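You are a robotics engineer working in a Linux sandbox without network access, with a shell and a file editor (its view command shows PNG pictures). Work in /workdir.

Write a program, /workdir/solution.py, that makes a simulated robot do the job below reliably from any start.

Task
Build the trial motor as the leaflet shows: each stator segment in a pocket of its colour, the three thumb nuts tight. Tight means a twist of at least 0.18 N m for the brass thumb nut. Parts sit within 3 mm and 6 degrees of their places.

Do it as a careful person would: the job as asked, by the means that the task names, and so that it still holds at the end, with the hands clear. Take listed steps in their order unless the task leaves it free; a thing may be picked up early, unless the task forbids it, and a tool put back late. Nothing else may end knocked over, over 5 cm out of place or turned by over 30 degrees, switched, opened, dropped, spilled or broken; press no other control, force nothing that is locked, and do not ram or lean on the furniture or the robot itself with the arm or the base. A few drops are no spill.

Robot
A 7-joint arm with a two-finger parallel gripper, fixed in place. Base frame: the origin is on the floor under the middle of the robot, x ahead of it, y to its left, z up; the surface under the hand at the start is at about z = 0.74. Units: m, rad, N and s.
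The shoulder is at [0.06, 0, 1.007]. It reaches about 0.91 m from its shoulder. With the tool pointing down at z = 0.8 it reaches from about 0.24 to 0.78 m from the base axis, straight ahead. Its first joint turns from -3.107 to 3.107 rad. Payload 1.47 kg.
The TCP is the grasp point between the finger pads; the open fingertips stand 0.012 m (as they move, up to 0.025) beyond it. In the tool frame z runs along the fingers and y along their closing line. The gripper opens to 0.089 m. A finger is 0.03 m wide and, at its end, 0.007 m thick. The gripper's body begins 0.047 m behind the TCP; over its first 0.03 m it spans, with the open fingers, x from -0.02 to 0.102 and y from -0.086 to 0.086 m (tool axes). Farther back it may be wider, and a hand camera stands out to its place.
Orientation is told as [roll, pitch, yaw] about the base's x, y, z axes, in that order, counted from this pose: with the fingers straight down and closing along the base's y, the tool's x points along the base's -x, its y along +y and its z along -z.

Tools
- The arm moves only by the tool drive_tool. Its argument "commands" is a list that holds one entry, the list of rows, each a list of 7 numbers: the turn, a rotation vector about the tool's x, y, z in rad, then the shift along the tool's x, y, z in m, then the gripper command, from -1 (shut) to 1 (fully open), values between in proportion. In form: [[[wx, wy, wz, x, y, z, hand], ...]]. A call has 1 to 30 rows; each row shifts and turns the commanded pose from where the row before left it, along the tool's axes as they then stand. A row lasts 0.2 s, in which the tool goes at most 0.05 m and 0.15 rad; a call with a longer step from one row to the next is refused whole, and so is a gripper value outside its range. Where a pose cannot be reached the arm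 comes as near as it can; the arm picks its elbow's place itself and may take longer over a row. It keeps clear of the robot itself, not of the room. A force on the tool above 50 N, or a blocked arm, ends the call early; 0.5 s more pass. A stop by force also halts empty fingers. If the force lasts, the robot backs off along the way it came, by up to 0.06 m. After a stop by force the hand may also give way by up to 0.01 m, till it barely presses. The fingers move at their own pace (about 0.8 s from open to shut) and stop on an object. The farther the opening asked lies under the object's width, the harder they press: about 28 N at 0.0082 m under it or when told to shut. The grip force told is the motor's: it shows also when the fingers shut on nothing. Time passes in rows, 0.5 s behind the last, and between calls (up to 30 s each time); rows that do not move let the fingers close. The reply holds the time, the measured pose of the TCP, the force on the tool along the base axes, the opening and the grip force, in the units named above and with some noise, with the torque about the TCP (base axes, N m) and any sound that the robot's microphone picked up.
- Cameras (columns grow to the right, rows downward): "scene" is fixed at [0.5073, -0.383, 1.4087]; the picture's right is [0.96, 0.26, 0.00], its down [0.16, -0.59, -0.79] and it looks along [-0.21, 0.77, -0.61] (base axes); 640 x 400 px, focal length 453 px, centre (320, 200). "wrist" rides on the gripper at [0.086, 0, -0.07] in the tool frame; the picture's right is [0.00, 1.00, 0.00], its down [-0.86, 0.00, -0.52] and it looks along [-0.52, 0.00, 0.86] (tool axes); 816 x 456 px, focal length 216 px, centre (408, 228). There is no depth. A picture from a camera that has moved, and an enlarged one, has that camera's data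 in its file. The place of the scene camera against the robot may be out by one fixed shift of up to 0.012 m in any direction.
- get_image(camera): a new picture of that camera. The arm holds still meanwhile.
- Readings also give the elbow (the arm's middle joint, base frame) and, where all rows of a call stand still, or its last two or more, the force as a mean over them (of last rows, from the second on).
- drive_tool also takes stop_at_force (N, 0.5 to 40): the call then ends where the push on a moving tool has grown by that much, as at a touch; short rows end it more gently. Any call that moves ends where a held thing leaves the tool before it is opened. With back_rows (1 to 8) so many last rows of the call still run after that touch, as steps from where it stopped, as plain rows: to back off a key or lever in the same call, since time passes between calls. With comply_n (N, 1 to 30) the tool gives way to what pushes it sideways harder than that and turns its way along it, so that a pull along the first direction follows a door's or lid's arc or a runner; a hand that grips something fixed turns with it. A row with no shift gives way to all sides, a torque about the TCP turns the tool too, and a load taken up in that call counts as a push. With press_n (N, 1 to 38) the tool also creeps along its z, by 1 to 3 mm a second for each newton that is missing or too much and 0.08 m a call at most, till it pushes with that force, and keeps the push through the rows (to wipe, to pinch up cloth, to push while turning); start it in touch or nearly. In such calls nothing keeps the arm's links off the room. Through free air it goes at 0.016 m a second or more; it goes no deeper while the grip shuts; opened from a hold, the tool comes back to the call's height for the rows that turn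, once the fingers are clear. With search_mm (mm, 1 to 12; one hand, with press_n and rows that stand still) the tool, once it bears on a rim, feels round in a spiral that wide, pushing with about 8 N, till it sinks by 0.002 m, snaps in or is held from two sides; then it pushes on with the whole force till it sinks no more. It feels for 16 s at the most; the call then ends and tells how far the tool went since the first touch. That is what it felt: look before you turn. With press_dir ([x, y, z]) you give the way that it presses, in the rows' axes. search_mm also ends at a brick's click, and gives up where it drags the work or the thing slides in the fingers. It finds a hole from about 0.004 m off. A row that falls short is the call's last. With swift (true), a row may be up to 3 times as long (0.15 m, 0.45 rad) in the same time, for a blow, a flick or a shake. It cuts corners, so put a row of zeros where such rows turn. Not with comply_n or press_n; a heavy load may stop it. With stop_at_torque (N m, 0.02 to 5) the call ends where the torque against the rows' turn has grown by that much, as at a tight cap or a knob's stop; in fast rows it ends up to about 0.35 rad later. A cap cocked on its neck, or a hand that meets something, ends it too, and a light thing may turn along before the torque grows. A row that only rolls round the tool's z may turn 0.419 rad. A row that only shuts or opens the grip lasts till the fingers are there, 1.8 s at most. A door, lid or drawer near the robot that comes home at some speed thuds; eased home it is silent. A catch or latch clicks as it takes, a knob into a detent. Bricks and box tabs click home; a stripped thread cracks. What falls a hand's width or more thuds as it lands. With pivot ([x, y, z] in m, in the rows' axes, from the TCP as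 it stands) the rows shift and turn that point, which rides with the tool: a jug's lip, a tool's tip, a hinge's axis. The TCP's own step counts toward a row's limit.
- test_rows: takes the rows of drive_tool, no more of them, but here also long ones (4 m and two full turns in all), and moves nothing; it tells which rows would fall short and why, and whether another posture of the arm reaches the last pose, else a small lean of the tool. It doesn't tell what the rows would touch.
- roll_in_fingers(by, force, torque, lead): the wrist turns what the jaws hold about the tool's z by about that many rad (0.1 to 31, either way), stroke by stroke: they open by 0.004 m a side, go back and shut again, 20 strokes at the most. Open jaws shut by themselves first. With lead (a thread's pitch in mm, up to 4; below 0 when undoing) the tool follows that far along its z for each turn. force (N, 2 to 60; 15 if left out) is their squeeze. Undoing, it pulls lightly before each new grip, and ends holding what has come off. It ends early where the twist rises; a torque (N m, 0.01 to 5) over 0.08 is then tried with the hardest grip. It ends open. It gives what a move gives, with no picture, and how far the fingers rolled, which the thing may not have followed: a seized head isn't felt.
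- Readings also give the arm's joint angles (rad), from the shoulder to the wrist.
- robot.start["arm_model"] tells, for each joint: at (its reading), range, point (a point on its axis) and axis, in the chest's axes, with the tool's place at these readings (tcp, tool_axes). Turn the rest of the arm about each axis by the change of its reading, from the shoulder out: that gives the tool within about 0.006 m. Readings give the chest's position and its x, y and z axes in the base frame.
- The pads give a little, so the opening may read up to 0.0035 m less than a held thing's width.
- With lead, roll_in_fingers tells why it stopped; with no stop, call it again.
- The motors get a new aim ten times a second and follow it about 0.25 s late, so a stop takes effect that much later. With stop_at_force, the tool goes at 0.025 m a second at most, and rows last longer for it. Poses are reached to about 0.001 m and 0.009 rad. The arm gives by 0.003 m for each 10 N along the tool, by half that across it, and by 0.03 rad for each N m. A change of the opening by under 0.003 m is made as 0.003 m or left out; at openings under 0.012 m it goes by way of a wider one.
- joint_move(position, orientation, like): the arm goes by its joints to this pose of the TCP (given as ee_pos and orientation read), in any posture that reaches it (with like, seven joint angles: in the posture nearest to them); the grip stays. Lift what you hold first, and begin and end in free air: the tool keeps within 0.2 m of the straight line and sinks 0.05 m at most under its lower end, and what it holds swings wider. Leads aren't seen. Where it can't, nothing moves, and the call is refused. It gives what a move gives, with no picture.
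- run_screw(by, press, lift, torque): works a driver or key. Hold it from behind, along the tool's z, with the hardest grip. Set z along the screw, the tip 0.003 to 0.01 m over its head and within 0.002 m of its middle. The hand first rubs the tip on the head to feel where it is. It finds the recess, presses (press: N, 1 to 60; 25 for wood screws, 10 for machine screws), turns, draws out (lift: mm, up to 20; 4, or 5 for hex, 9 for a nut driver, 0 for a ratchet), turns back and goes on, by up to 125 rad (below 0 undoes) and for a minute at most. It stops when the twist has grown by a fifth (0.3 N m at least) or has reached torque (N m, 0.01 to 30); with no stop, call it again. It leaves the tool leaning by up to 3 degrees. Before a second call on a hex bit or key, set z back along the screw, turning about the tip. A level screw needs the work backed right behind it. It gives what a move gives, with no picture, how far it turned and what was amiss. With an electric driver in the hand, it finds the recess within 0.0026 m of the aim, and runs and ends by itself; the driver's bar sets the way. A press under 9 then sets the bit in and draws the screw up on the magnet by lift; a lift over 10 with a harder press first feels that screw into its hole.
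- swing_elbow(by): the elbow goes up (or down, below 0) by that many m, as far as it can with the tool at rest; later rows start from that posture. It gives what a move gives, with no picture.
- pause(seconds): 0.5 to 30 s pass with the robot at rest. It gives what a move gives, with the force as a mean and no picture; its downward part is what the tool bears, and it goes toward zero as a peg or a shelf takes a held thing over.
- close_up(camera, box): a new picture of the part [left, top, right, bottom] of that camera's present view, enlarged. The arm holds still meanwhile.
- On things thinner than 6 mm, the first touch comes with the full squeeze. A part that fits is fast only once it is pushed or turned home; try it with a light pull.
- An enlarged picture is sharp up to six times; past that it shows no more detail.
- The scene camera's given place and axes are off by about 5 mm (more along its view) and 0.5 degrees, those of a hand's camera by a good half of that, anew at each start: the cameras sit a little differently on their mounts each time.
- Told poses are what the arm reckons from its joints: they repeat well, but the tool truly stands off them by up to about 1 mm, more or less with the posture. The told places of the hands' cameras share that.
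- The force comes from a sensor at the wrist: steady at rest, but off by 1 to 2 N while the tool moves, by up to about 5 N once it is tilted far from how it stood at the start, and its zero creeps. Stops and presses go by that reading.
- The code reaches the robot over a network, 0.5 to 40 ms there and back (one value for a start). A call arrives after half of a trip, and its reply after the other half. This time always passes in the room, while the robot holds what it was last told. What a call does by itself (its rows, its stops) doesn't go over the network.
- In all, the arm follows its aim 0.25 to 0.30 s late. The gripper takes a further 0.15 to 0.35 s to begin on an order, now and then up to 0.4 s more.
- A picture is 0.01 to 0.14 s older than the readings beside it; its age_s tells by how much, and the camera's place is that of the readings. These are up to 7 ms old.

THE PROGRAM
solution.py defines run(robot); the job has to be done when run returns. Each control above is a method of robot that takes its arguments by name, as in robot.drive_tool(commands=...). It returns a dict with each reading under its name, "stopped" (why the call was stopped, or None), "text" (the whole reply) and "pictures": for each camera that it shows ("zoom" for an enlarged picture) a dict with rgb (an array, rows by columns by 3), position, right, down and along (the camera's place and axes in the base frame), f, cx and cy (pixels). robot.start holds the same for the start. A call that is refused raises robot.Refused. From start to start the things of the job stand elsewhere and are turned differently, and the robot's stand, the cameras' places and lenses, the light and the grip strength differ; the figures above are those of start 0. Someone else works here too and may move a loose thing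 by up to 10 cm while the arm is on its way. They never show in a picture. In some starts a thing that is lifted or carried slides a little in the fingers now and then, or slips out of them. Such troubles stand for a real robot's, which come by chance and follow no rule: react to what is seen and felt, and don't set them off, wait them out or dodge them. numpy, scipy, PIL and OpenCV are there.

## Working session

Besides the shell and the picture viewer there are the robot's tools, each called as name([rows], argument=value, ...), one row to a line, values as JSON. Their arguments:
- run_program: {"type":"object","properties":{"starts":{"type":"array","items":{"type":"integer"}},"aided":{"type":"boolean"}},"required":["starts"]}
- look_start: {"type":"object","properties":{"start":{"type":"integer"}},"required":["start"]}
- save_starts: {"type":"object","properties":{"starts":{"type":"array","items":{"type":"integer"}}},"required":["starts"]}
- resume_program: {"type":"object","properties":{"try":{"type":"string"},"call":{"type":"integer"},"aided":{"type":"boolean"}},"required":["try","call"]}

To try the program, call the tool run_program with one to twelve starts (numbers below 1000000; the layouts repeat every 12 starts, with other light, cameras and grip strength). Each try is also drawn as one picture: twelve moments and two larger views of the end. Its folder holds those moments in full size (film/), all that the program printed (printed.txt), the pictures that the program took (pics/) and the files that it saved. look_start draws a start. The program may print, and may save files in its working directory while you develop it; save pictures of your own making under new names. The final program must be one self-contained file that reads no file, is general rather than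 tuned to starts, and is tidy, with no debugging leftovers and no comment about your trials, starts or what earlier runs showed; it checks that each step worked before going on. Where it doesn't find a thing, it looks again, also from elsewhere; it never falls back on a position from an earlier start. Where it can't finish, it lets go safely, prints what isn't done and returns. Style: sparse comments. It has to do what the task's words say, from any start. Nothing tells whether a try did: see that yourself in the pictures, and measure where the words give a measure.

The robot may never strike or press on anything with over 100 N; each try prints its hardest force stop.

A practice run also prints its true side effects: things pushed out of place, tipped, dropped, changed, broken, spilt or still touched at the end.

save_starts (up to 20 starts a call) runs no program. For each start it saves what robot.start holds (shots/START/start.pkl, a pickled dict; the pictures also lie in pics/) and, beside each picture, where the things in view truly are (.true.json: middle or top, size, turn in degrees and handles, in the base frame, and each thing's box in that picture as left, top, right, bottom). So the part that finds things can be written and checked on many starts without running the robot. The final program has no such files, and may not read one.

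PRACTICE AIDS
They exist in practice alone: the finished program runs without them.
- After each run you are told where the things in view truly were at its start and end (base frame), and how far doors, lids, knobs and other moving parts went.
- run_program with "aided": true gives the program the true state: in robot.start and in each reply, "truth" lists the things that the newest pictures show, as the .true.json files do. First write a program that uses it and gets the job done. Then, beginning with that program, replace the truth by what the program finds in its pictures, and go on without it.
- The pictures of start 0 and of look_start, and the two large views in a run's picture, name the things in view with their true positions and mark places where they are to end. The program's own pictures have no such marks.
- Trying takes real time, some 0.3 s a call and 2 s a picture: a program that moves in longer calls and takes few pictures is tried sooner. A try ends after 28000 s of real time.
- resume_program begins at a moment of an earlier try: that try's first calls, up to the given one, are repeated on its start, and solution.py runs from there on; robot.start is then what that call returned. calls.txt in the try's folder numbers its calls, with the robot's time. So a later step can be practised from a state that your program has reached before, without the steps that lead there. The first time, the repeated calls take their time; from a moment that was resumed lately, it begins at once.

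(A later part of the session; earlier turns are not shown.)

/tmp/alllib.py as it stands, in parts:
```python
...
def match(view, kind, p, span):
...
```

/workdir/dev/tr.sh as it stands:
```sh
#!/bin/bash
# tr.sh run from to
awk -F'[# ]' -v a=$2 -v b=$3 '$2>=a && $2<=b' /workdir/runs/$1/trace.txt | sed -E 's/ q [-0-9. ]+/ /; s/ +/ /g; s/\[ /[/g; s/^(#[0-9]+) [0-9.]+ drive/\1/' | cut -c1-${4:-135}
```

```bash
cd /workdir && grep -n "" runs/067_start1061/log.txt | awk '/---- nut/{f=1} f' | cut -c1-220 | head -70
```

```text
268:#772 ---- nut
269:#774 t1390 notice nut91(606,104) | 3
270:#774 t1390 approach nut91(606,104) lean 0.00 tw -1.2 cost 0.0 open 42 suits 1 rights () 
271:#782 t1400 take w25.9 F[-0.8 -0.3 -0.1] q[-0.2  0.2 -1.3]
272:#784 t1403 measure_load  0.95>0.95 d[-0.3  0.5  0.1] r[-0.   0.1  0. ] w25.9 
273:#789 t1409 foot 105.6 F[-0.2 -0.3  0.3]
274:   roll 13.003 5 [487.1 393.8 874.9]
275:   roll 13.003 5 [487.5 394.2 869.4]
276:   roll 4.992 3 [487.2 394.3 871.1]
277:   !! #800 roll_in_fingers the twist at the wrist rose to the torque asked for
278:   roll 5.131 6 [487.5 394.4 870.8]
279:#800 t1581 turn 36.1
280:#803 t1583 inspect nut 0.83 high -1.3 
281:#809 ---- nut
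282:#811 t1595 notice nut96(452,308) | 2
283:#813 t1598 notice nut86(452,308) | 2
284:#813 t1598 approach nut86(452,308) lean 0.00 tw 2.1 cost 0.0 open 42 suits 1 rights () 
285:#818 t1604 take w26.3 F[-1.  -0.2 -0.2] q[-0.3  0.2  2. ]
286:   !! #819 drive_tool stopped in row 10: the held thing left the tool; the commanded pose is now the measured one
287:   ~~ #819 heard: thud
288:   ~~ #820 heard: thud
289:#821 t1608 inspect nut 0.09 high None 
290:#823 t1610 notice  | 1
291:#826 t1617 notice  | 1
292:   fit area -199 start [398.3 465.8 818.7] tilt 77
293:#830 t1626 find_stray none
294:#830 ---- nut
295:#832 t1634 notice nut85(845,169) | 1
296:#832 t1634 approach nut85(845,169) lean 0.60 tw -0.1 cost 1.2 open 42 suits 0 rights () 
297:#837 t1642 take w25.5 F[-0.8 -0.3 -0.4] q[-0.   0.2 -0.2]
298:#841 t1652 put_down nut100(699,163) q[-0.   0.2 -0.2]
299:#843 t1655 notice nut92(698,162) | 1
300:#843 t1655 approach nut92(698,162) lean 0.00 tw 0.1 cost 0.0 open 42 suits 1 rights () 
301:#850 t1664 take w25.9 F[-0.7 -0.4 -0.3] q[-0.1  0.1  0. ]
302:#852 t1668 measure_load  0.86>0.86 d[-1.4  0.4 -0. ] r[ 0.  -0.1  0. ] w25.9 
303:#855 t1672 foot 105.5 F[-0.6  0.1  0.5]
304:   roll 13.003 6 [477.8 510.2 875.8]
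305:   roll 13.003 6 [476.7 510.  870.3]
306:   roll 4.992 3 [477.3 509.9 872. ]
307:   !! #864 roll_in_fingers the twist at the wrist rose to the torque asked for
308:   roll 6.353 7 [476.9 509.9 870.9]
309:#864 t1857 turn 37.4
310:#867 t1859 inspect nut 0.75 high -0.7 
311:   joint_move #871 [ 0.7  0.1  0.   1.7 -0.   1.3 -1.3]
312:#874 ---- nut
313:#890 t1894 take_stock 0 sta89(750,259) leaflet [686.2 587.1 739.7]
314:   joint_move #892 [-0.5 -0.1  0.   2.   0.   1.3  1.6]
315:   joint_move #898 [ 0.8  0.1  0.   1.7 -0.   1.3 -1.3]
316:   fit area -169 start [471.8 460.1 802.7] tilt 97
317:#901 t1915 find_stray none
318:   joint_move #914 [ 0.2  0.1 -0.   1.6  0.   1.4  1.6]
319:#918 t1943 take_stock 0 sta100(750,260) leaflet [686.2 587.1 739.7]
320:   fit area -231 start [471.8 454.5 790.7] tilt 96
321:#926 t1960 find_stray none
322:   joint_move #929 [ 1.9 -0.3 -0.1  2.1 -0.   1.3 -1.6]
323:   joint_move #938 [ 0.7 -0.3 -0.1  2.1 -0.   1.3 -1.6]
324:#944 t1988 take_stock 1 nut/2/66(567,562) sta68(748,259) leaflet [686.2 587.1 739.7]
325:   joint_move #945 [-0.3 -0.3 -0.1  2.1 -0.   1.3 -1.5]
326:#948 t2001 notice  | 0
327:#950 t2005 notice  | 0
328:#953 t2013 notice  | 0
329:   joint_move #958 [ 1.7  0.1  0.1  1.7 -0.   1.3 -1.6]
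330:   joint_move #970 [ 0.2  0.1  0.1  1.7 -0.   1.3 -1.6]
331:#974 t2047 take_stock 0 sta100(749,261) leaflet [686.2 587.1 739.7]
332:   fit area -119 start [460.5 420.5 882.7] tilt 69
333:#981 t2060 find_stray none
334:   joint_move #985 [ 1.7 -0.1  0.   2.   0.   1.3  1.6]
335:   joint_move #995 [ 0.5 -0.1  0.   2.  -0.   1.3  1.6]
336:#1001 t2090 take_stock 0 sta87(750,259) leaflet [686.2 587.1 739.7]
337:   fit area -216 start [454.8 443.1 762.7] tilt 98
```

```bash
cd /workdir && dev/tr.sh 067_start1061 812 826 | cut -c1-220; grep -h "left the tool" runs/0{43,45,46,47,48,50,51,62,67}_*/log.txt | wc -l; ls runs/067_start1061 runs/067_start1061/film; grep -l "on the floor" runs/*/printed.txt 2>/dev/null
```

```text
#812 10 [453.5 308.8 825.3] [-0.1 0. 101.1] F [-1.1 -0.2 0.4] T [-1. -18. 2.] w42.2 g0 
#814 3 [453.5 307.9 788.7] [-0.1 0. 100.1] F [-0.8 -0.2 0.4] T [-1. -15. 2.] w42.2 g0 
#815 2 [452.8 308.7 788.9] [-0.1 0. 99.5] F [-0.8 -0.1 0.3] T [-2. -15. 3.] w42.2 g0 
#816 7 [452.6 308.6 771.8] [-0.1 0. 99.6] F [-0.5 -0.4 0.7] T [1. -9. 2.] w42.2 g0 
#817 1 [452.7 308.7 771.9] [-0.1 0. 99.6] F [-0.5 -0.1 0.5] T [-1. -12. 3.] w26.3 g28 
#818 4 [452.6 308. 789. ] [-0.1 0. 99.6] F [-1. -0.2 -0.2] T [-1. -17. 2.] w26.3 g28 
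#819 14 [393.2 428.1 896.7] [0.2 0.1 143.4] F [-0.9 -0.3 0.3] T [0. -15. 2.] w0.0 g20 stopped in row 10: the held thing left the tool; 
#820 3 [393.5 428.3 929.4] [0.2 0.1 143.3] F [-1. -0.3 0.1] T [1. -18. 2.] w0.0 g20 
#822 7 [353.8 458.7 940. ] [0.1 -0.1 142. ] F [-0.7 -0.2 0.3] T [-2. -13. 2.] w88.8 g0 
#824 30 [432.7 397. 940.1] [0. -0.1 -37.8] F [-1. -0.2 0.3] T [-1. -17. 2.] w88.8 g0 
#825 1 [432.7 397. 940.1] [0. -0.1 -37.8] F [-0.8 -0.3 0.1] T [0. -14. 2.] w88.8 g0 
143
runs/067_start1061:
calls.txt
film
film.png
log.txt
pics
printed.txt
solution.py
states.txt
trace.txt

runs/067_start1061/film:
00_0s.png
01_66s.png
02_129s.png
03_210s.png
04_334s.png
05_525s.png
06_723s.png
07_989s.png
08_1218s.png
09_1536s.png
10_1857s.png
11_2250s.png
```

View /workdir/runs/067_start1061/film.png

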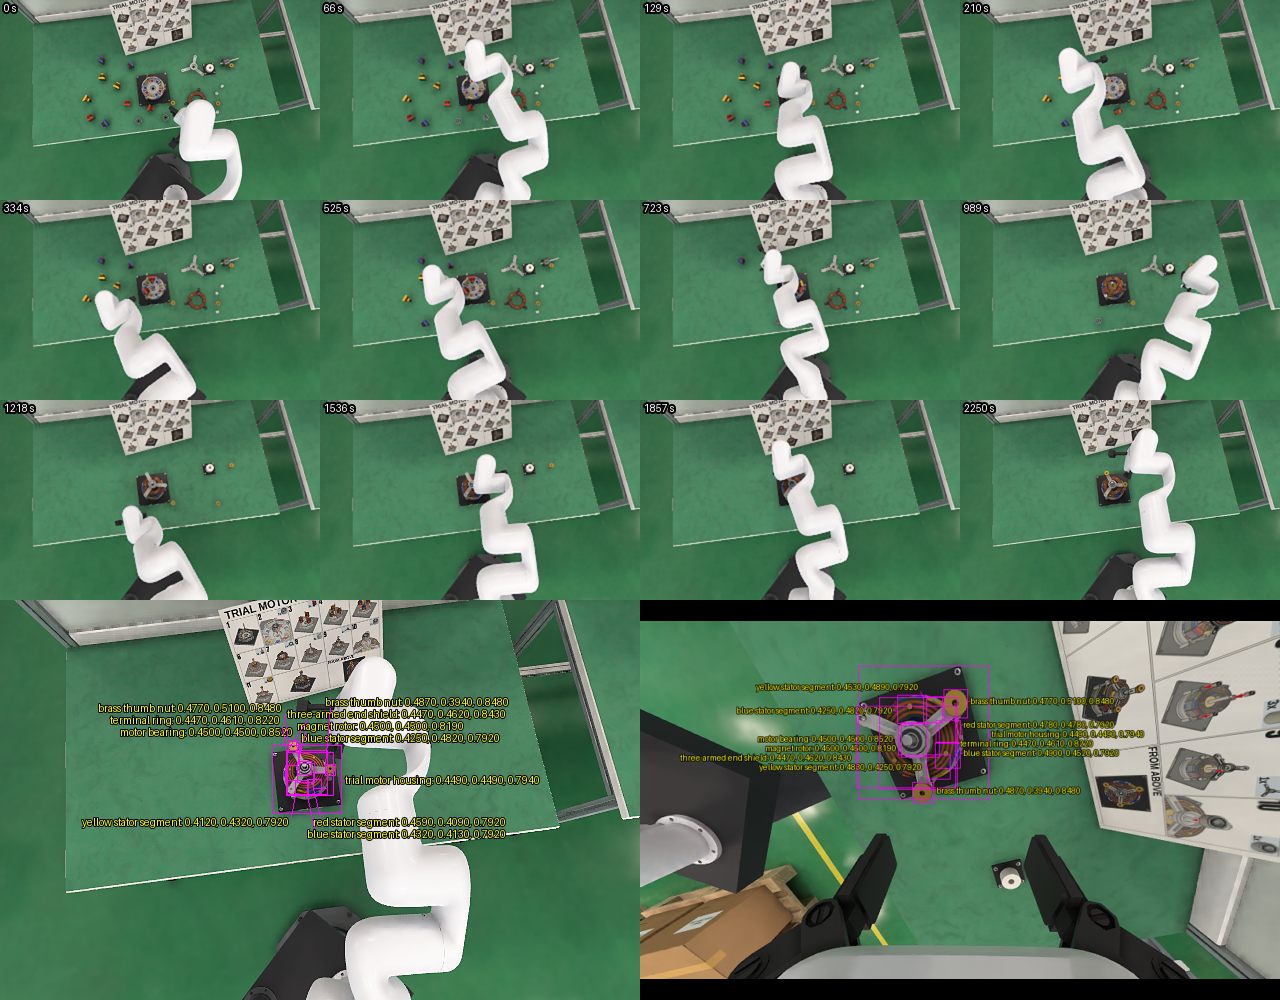

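```bash
cd /workdir; grep -n "" runs/067_start1056/log.txt | awk '/---- spacer/{f=1} /---- shield/{f=0} f' | cut -c1-170 | head -50; echo; grep -n "" runs/067_start1061/log.txt | awk '/---- shield/{f=1} /---- bearing/{f=0} f' | cut -c1-170 | head -50
```

```text
152:#457 ---- spacer
153:#459 t825 notice nut82(515,151) spa100(421,98) spa100(463,161) | 8
154:#459 t825 approach spa100(421,98) lean 0.00 tw -1.3 cost 0.0 open 31 suits 1 rights () 
155:#464 t832 take w13.9 F[-0.3 -0.2 -0.2] q[-0.4  0.  -1.4]
156:#466 t836 measure_load  0.98>0.98 d[ 0.  -0.1 -0. ] r[-0.  0.  0.] w13.9 
157:#468 t839 foot 106.4 F[-0.2 -0.2 -0.1]
158:#470 t840 measure_load  1.00>1.00 d[-0.1  0.2 -0. ] r[-0.  0.  0.] w13.9 
159:#473 t844 foot 106.5 F[-0.3 -0.2 -0.1]
160:#475 t845 measure_load  1.00>1.00 d[-0.  -0.1 -0.1] r[ 0.  0. -0.] w13.9 
161:#479 t850 foot 107.4 F[-0.5 -0.4  0.1]
162:#481 t851 measure_load  1.00>1.00 d[ 0.5 -0.1  0.1] r[ 0. -0. -0.] w13.9 
163:#486 t857 foot 107.8 F[-0.5 -0.5  0.3]
164:#488 t858 measure_load  1.00>1.00 d[-0.3  0.1 -0.1] r[ 0.  0. -0.] w13.9 
165:#492 t862 foot 107.3 F[-0.2 -0.4 -0.1]
166:#494 t864 measure_load  1.00>1.00 d[ 0.1 -0.3 -0. ] r[ 0.  0. -0.] w13.9 
167:#498 t868 foot 106.7 F[-0.6 -0.7  0. ]
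168:#503 t880 put_down spa100(297,270) q[ 0.   0.  -1.6]
169:#504 ---- spacer
170:#506 t884 notice spa100(298,270) | 8
171:#506 t884 approach spa100(298,270) lean 0.00 tw -1.5 cost 0.0 open 31 suits 1 rights () 
172:#510 t890 take w13.9 F[-0.4 -0.3 -0.2] q[ 0.1 -0.  -1.5]
173:#512 t894 measure_load  1.00>1.00 d[ 0.1 -0.3  0. ] r[-0. -0.  0.] w13.9 
174:#514 t896 foot 107.4 F[-0.5 -0.7  0.1]
175:#516 t898 measure_load  0.95>0.95 d[ 0.1  0.7 -0. ] r[-0.  0.  0.] w13.9 
176:#518 t900 foot 106.7 F[-0.6 -0.3  0.2]
177:#520 t902 measure_load  1.00>1.00 d[ 0.  -0.2  0. ] r[-0. -0.  0.] w13.9 
178:#522 t904 foot 106.7 F[-0.4 -0.6  0.3]
179:#524 t906 measure_load  1.00>1.00 d[-0.1 -0.  -0.1] r[ 0.  0. -0.] w13.9 
180:#528 t910 foot 106.9 F[-0.4 -0.3  0. ]
181:#530 t912 measure_load  1.00>1.00 d[-0.   0.1 -0.1] r[-0.  0.  0.] w13.9 
182:#533 t915 foot 107.5 F[-0.3 -0.5  0.1]
183:#535 t916 measure_load  0.97>0.97 d[-0.3 -0.1 -0. ] r[ 0.  0. -0.] w13.9 
184:#537 t921 foot 78.0 F[-0.4 -0.3 -0.1]
185:#540 t924 inspect spacer 0.81 high 0.5 
186:#546 ---- spacer
187:#548 t936 notice nut97(516,152) nut96(585,150) spa100(616,99) | 7
188:#548 t936 approach spa100(616,99) lean 0.00 tw -1.4 cost 0.0 open 31 suits 1 rights () 
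189:#553 t943 take w15.0 F[-0.4 -0.5 -0.4] q[-0.2  0.2 -1.5]
190:#555 t948 measure_load  0.98>0.98 d[-0.2 -0.2 -0.1] r[ 0.  0. -0.] w15.0 
191:#557 t951 foot 107.1 F[-0.7 -0.1  0. ]
192:#559 t952 measure_load  0.96>0.96 d[-0.2 -0.  -0.1] r[ 0.  0. -0.] w15.0 
193:#561 t957 foot 78.2 F[-3.  -0.2  1.7]
194:#564 t960 inspect spacer 0.88 high 0.2 
195:#570 ---- spacer
196:#572 t971 notice nut95(515,151) nut85(585,149) spa100(463,161) | 6
197:#572 t971 approach spa100(463,161) lean 0.00 tw -1.5 cost 0.0 open 31 suits 1 rights () 
198:#577 t978 take w15.0 F[-0.1 -0.1 -0.2] q[-0.2  0.1 -1.5]
199:#579 t981 measure_load  0.98>0.98 d[-0.1  0.1  0. ] r[ 0.  0. -0.] w15.0 
200:#581 t986 foot 78.2 F[-0.3  0.   0.2]
201:#584 t989 inspect spacer 0.88 high 1.6 

196:#566 ---- shield
197:#568 t1052 notice shi75(702,342) | 6
198:#568 t1052 approach shi75(702,342) lean 0.35 tw 0.0 cost 0.7 open 60 suits 0 rights () 
199:#574 t1061 take w43.3 F[-0.3  0.1 -1.2] q[ 0.2 -0.2  0.2]
200:   !! #575 drive_tool stopped in row 4: the held thing left the tool; the commanded pose is now the measured one
201:#575 t1062 put_down RAISES the shield has left the fingers [688.9 351.4 845.3] w19.2
202:#578 t1069 notice shi87(703,346) nut93(452,308) | 5
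203:   fit area -689 start [463.3 429.  822.7] tilt 91
204:#585 t1078 find_stray none
205:#585 ---- shield
206:#587 t1085 notice shi77(703,347) | 5
207:#587 t1085 approach shi77(703,347) lean 0.35 tw 0.0 cost 0.7 open 60 suits 0 rights () 
208:#593 t1094 take w43.3 F[-0.1  0.1 -1.1] q[ 0.1 -0.2  0.1]
209:#598 t1105 put_down shi100(594,308) q[ 0.1 -0.2  0.2]
210:#600 t1107 notice shi78(593,308) | 5
211:#600 t1107 approach shi78(593,308) lean 0.00 tw 0.0 cost 0.0 open 60 suits 1 rights () 
212:#604 t1113 take w43.3 F[-0.4 -0.1 -1.2] q[ 0.1 -0.1  0.1]
213:#606 t1116 measure_load  0.57>0.57 d[ 0.1  0.5 -0. ] r[-0.  -0.  -0.6] w42.5 
214:#609 t1123 foot 108.5 F[-0.7 -0.4  0.2]
215:#611 t1124 measure_load  0.57>0.57 d[-0.1 -0.   0. ] r[ 0.  -0.  -0.4] w42.5 
216:#613 t1130 foot 108.3 F[-0.9 -0.5  0.7]
217:#615 t1131 measure_load  0.57>0.57 d[0.5 0.3 0.1] r[ 0.   0.  -0.2] w42.5 
218:#617 t1136 foot 108.1 F[-0.5 -0.7  0. ]
219:#619 t1138 measure_load  0.58>0.58 d[-0.8 -0.2 -0.1] r[ 0.  -0.1 -0.1] w42.5 
220:#621 t1143 foot 108.1 F[0.2 0.2 0.4]
221:#623 t1145 measure_load  0.57>0.57 d[ 0.4 -0.  -0.1] r[ 0.  -0.1 -0.1] w42.5 
222:#628 t1153 foot 107.8 F[-0.6 -0.4 -0.3]
223:#630 t1154 measure_load  0.56>0.56 d[-0.4 -0.1 -0.1] r[-0.  -0.1 -1.4] w42.5 
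224:#632 t1160 foot 106.2 F[-0.7 -0.2  0.1]
225:#637 t1172 put_down shi100(525,231) q[ 0.4 -0.2 -1.4]
226:#638 ---- shield
227:#640 t1177 notice shi78(526,231) | 5
228:#640 t1177 approach shi78(526,231) lean 0.00 tw -1.6 cost 0.0 open 60 suits 1 rights () 
229:#644 t1184 take w43.3 F[-0.2 -0.1 -0.9] q[ 0.4 -0.2 -1.5]
230:#646 t1187 measure_load  0.85>0.85 d[0.8 0.6 0. ] r[ 0.  -0.1 -0.2] w43.3 
231:#648 t1193 foot 94.0 F[-0.5 -0.1 -0.8]
232:#651 t1196 inspect shield 0.70 high -0.3 
```

```bash
cd /workdir && grep -E "^#(72[0-9]|73[0-5]) " runs/067_start1058/trace.txt | cut -c1-230; grep -E "^#(7[0-4][0-9]) |joint_move #7" runs/067_start1058/log.txt | cut -c1-170
```

```text
#720 1568.0 drive 12 [416.7 136.8 828.1] [ -0.1  45.6 155.8] F [-0.5  0.6  0.4] T [-4. -1. -4.] w42.0 g0 q 0.74 -0.10 -0.13 2.74 -1.55 0.67 2.40 
#722 1570.0 drive 3 [416.6 137.8 790.4] [ -0.2  45.6 152.4] F [-0.2  0.5  0.4] T [-4.  1. -5.] w35.2 g0 q 0.74 0.07 -0.11 2.68 -1.61 0.69 2.58 
#723 1570.9 drive 2 [416.8 136.9 792.1] [  0.   46.  152.6] F [-0.2  0.6  0.4] T [-5.  2. -6.] w35.2 g0 q 0.74 0.06 -0.11 2.69 -1.61 0.70 2.58 
#724 1571.9 drive 2 [416.1 137.5 791.1] [  0.   46.  152.6] F [-0.1  0.7  0.4] T [-6.  2. -7.] w35.2 g0 q 0.75 0.07 -0.11 2.68 -1.61 0.70 2.58 
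#725 1574.3 drive 9 [416.2 137.8 770.7] [  0.   46.  152.6] F [-0.3  0.5  0.6] T [-2.  2. -3.] w35.2 g0 q 0.74 0.15 -0.10 2.66 -1.67 0.70 2.67 
#726 1575.5 drive 1 [416.2 137.8 770.7] [  0.   46.  152.6] F [-0.3  0.7  0.8] T [-3.  3. -5.] w26.4 g28 q 0.74 0.15 -0.10 2.66 -1.67 0.69 2.67 
#727 1577.0 drive 5 [416.  137.3 790.8] [  0.1  46.  152.6] F [-0.1  0.4 -0.3] T [-5.  0. -4.] w26.4 g28 q 0.74 0.07 -0.10 2.69 -1.61 0.70 2.58 
#728 1582.6 drive 21 [464.3 250.6 820.2] [   0.2   45.8 -149.4] F [-0.4  0.9 -0.7] T [ -8.  -7. -11.] w26.4 g28 q 0.55 0.15 0.00 2.40 -3.07 0.21 3.08 
#729 1583.4 drive 2 [464.4 250.6 820.5] [   0.2   45.8 -149.4] F [-0.5  0.8 -0.6] T [ -8.  -8. -12.] w26.4 g28 q 0.55 0.15 0.00 2.40 -3.07 0.21 3.08 
#730 1585.8 drive 2 [464.9 248.7 820.9] [  -0.1   46.  -148.4] F [-0.1  0.8 -0.6] T [ -9.  -4. -10.] w26.4 g28 q -0.89 0.57 1.29 2.49 -2.50 0.41 2.02 
#731 1590.9 drive 25 [464.9 248.5 770.5] [  -0.1   46.  -148.4] F [-0.5  0.5  0.4] T [ -8.  -5. -10.] w26.4 g28 q -0.77 0.75 1.14 2.48 -2.64 0.56 2.01 stopped in row 23: the force on the tool changed by as much as was asked; the c
#732 1592.3 drive 1 [464.9 248.5 770.5] [  -0.1   46.  -148.4] F [-0.2  0.7 -0.1] T [ -8.  -5. -10.] w46.0 g0 q -0.77 0.75 1.14 2.48 -2.64 0.56 2.01 
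#733 1593.4 drive 3 [464.8 248.4 795.8] [  -0.1   45.9 -148.3] F [-0.3  0.8 -0.5] T [ -7.  -9. -11.] w46.0 g0 q -0.83 0.67 1.22 2.49 -2.57 0.49 2.00 
#734 1596.6 drive 13 [ 463.8  248.9 1028.8] [   0.    46.1 -148.3] F [-0.3  0.8 -0.1] T [ -8.  -4. -10.] w42.0 g0 q -1.88 0.55 2.38 2.57 -1.08 0.30 0.80 
#735 1600.4 joint 0 [ 463.4  248.8 1029.1] [   0.1   -0.2 -148.2] F [ 0.4  0.2 -0.3] T [-3.  6. -1.] w42.0 g0 q 0.00 -0.02 0.55 1.88 0.01 1.28 -0.01 
#702 t1534 turn 36.6
#705 t1536 inspect nut 0.87 high -0.4 
#709 ---- nut
#711 t1546 notice  | 2
#713 t1549 notice  | 1
   joint_move #715 [ 0.2  0.1 -0.1  1.7  0.   1.3  1.6]
#717 t1560 notice nut/0/142(424,133) | 1
#719 t1564 notice nut/0/127(424,133) | 1
#721 t1568 notice nut/0/145(424,133) | 1
#721 t1568 approach nut/0/145(424,133) lean 0.80 tw 0.8 cost 1.6 open 35 suits 0 rights () 
#727 t1577 take w26.4 F[-0.1  0.4 -0.3] q[-0.1 -1.6  2.6]
#733 t1593 put_down nut/0/100(473,253) q[ 1.2 -2.6  2. ]
   joint_move #735 [ 0.  -0.   0.5  1.9  0.   1.3 -0. ]
   joint_move #738 [ 0.5 -0.1  0.1  2.   0.   1.3 -0. ]
#740 t1611 notice nut/0/121(472,252) | 1
#740 t1611 approach nut/0/121(472,252) lean 0.24 tw -0.1 cost 0.0 open 42 suits 0 rights (1.05,) 
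#746 t1621 take RAISES the nut has left the fingers [477.4 255.7 791.9] w0.0
#749 t1629 notice nut/0/139(473,249) nut/2/63(517,-15) | 2
   joint_move #774 [ 0.7  0.1 -0.   1.8  0.   1.3  2. ]
```

```bash
cd /workdir && cat > dev/s2.py <<'E'
import glob,re,collections
st=collections.defaultdict(list)
for f in sorted(glob.glob('/workdir/runs/0*/log.txt')):
    n=int(f.split('/')[-2][:3])
    if n not in (43,45,46,47,48,50,51,62) and n<67: continue
    kind=None; c=0; last=None
    def flush():
        if kind and c: st[kind].append((c,f.split('/')[-2]))
    for l in open(f):
        m=re.match(r'#\d+ ---- (\w+)',l)
        if m: flush(); kind=m.group(1); kind='seg' if kind in('red','yellow','blue') else kind; c=0
        m=re.match(r'#(\d+) t\d+ foot',l)
        if m and m.group(1)!=last: c+=1; last=m.group(1)
    flush()
for k,v in st.items():
    print(k,len(v),sorted(collections.Counter(c for c,_ in v).items()),[r for c,r in v if c>=5])
E
python3 dev/s2.py; grep -E "^#(46[5-9]|4[7-9][0-9]|5[12][0-9]|53[0-8]) " runs/067_start1056/trace.txt | grep stopped | cut -c1-120; grep -o "CAL=.*" runs/067_start1056/log.txt;  grep -o "mount.*CAL" runs/067_start1056/log.txt; dev/tr.sh 067_start1056 535 537 | cut -c1-120
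```

```text
bearing 154 [(1, 137), (2, 1), (3, 1), (6, 15)] ['045_start1008', '045_start1008', '045_start1008', '045_start1008', '045_start1008', '045_start1008', '045_start1008', '045_start1008', '045_start1008', '045_start1008', '045_start1008', '045_start1008', '045_start1008', '045_start1008', '045_start1008']
seg 630 [(1, 630)] []
rotor 71 [(1, 68), (3, 1), (5, 2)] ['050_start1037', '067_start1062']
ring 70 [(1, 69), (6, 1)] ['047_start1018']
spacer 204 [(1, 170), (2, 16), (3, 5), (5, 2), (6, 11)] ['045_start1006', '045_start1007', '045_start1007', '046_start1014', '046_start1015', '047_start1018', '048_start1025', '048_start1028', '067_start1056', '067_start1056', '067_start1057', '067_start1059', '067_start1060']
shield 68 [(1, 64), (2, 1), (3, 1), (6, 2)] ['048_start1025', '067_start1061']
nut 197 [(1, 194), (2, 3)] []
#468 839.1 drive 16 [241.1 444.3 879.7] [  0.   -0.1 -30.1] F [-0.2 -0.2 -0.1] T [ 6. -6. -3.] w13.9 g28 q 1.05 0.14 0.1
#473 844.1 drive 16 [240.6 444.5 879.8] [  0.   -0.1 -29.6] F [-0.3 -0.2 -0.1] T [ 6. -7. -2.] w13.9 g28 q 1.04 0.14 0.1
#479 849.8 drive 16 [241.4 444.6 880.6] [ -0.1  -0.1 -30.1] F [-0.5 -0.4  0.1] T [ 5. -6. -3.] w13.9 g28 q 1.03 0.14 0.1
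#486 856.6 drive 16 [242.5 444.1 881.1] [ -0.1  -0.1 -30.1] F [-0.5 -0.5  0.3] T [ 6. -7. -4.] w13.9 g28 q 1.03 0.14 0.1
#492 862.5 drive 16 [240.3 445.  880.5] [  0.   -0.1 -30.1] F [-0.2 -0.4 -0.1] T [ 7. -6. -4.] w13.9 g28 q 1.02 0.14 0.1
#498 868.4 drive 16 [241.1 444.5 879.9] [ -0.1  -0.1 -30.1] F [-0.6 -0.7  0. ] T [ 9. -8. -3.] w13.9 g28 q 1.01 0.14 0.1
#514 896.5 drive 16 [241.3 444.7 879.9] [ -0.1   0.1 -15.2] F [-0.5 -0.7  0.1] T [ 6. -7. -4.] w13.9 g28 q 0.94 0.15 0.2
#518 900.5 drive 16 [241.3 444.2 879.2] [  0.   -0.5 -15.2] F [-0.6 -0.3  0.2] T [ 4. -8. -3.] w13.9 g28 q 0.93 0.14 0.2
#522 904.4 drive 16 [241.7 444.6 879.3] [  0.    0.1 -14.7] F [-0.4 -0.6  0.3] T [ 5. -6. -3.] w13.9 g27 q 0.92 0.15 0.2
#528 910.4 drive 16 [241.4 444.5 879.4] [  0.    0.  -15.2] F [-0.4 -0.3  0. ] T [ 4. -5. -3.] w13.9 g28 q 0.92 0.15 0.2
#533 915.3 drive 16 [240.8 445.1 879.9] [  0.1   0.  -15.2] F [-0.3 -0.5  0.1] T [ 8. -8. -4.] w13.9 g28 q 0.91 0.15 0.2
CAL=[-0.0002, -0.00142, -0.00012, -0.00147, -0.00774, 0.00197, 0.30807, 0.44977, 0.74009, 0.08023, 0.90361, 0.88235, 0.81897]
mount [-0.2 -1.4 -0.1 -1.5 -7.7  2. ] H [308.1 449.8 740.1] 4.6 studs 64.6 plate 45.0 brybrybry CAL
#536 2 [240.1 443. 889. ] [0.2 0. -15.2] F [-0.4 -0.3 0. ] T [8. -9. -4.] w13.9 g28 
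#537 16 [240.4 443.8 850.4] [0.2 0. -15.2] F [-0.4 -0.3 -0.1] T [8. -8. -4.] w13.9 g28 
```

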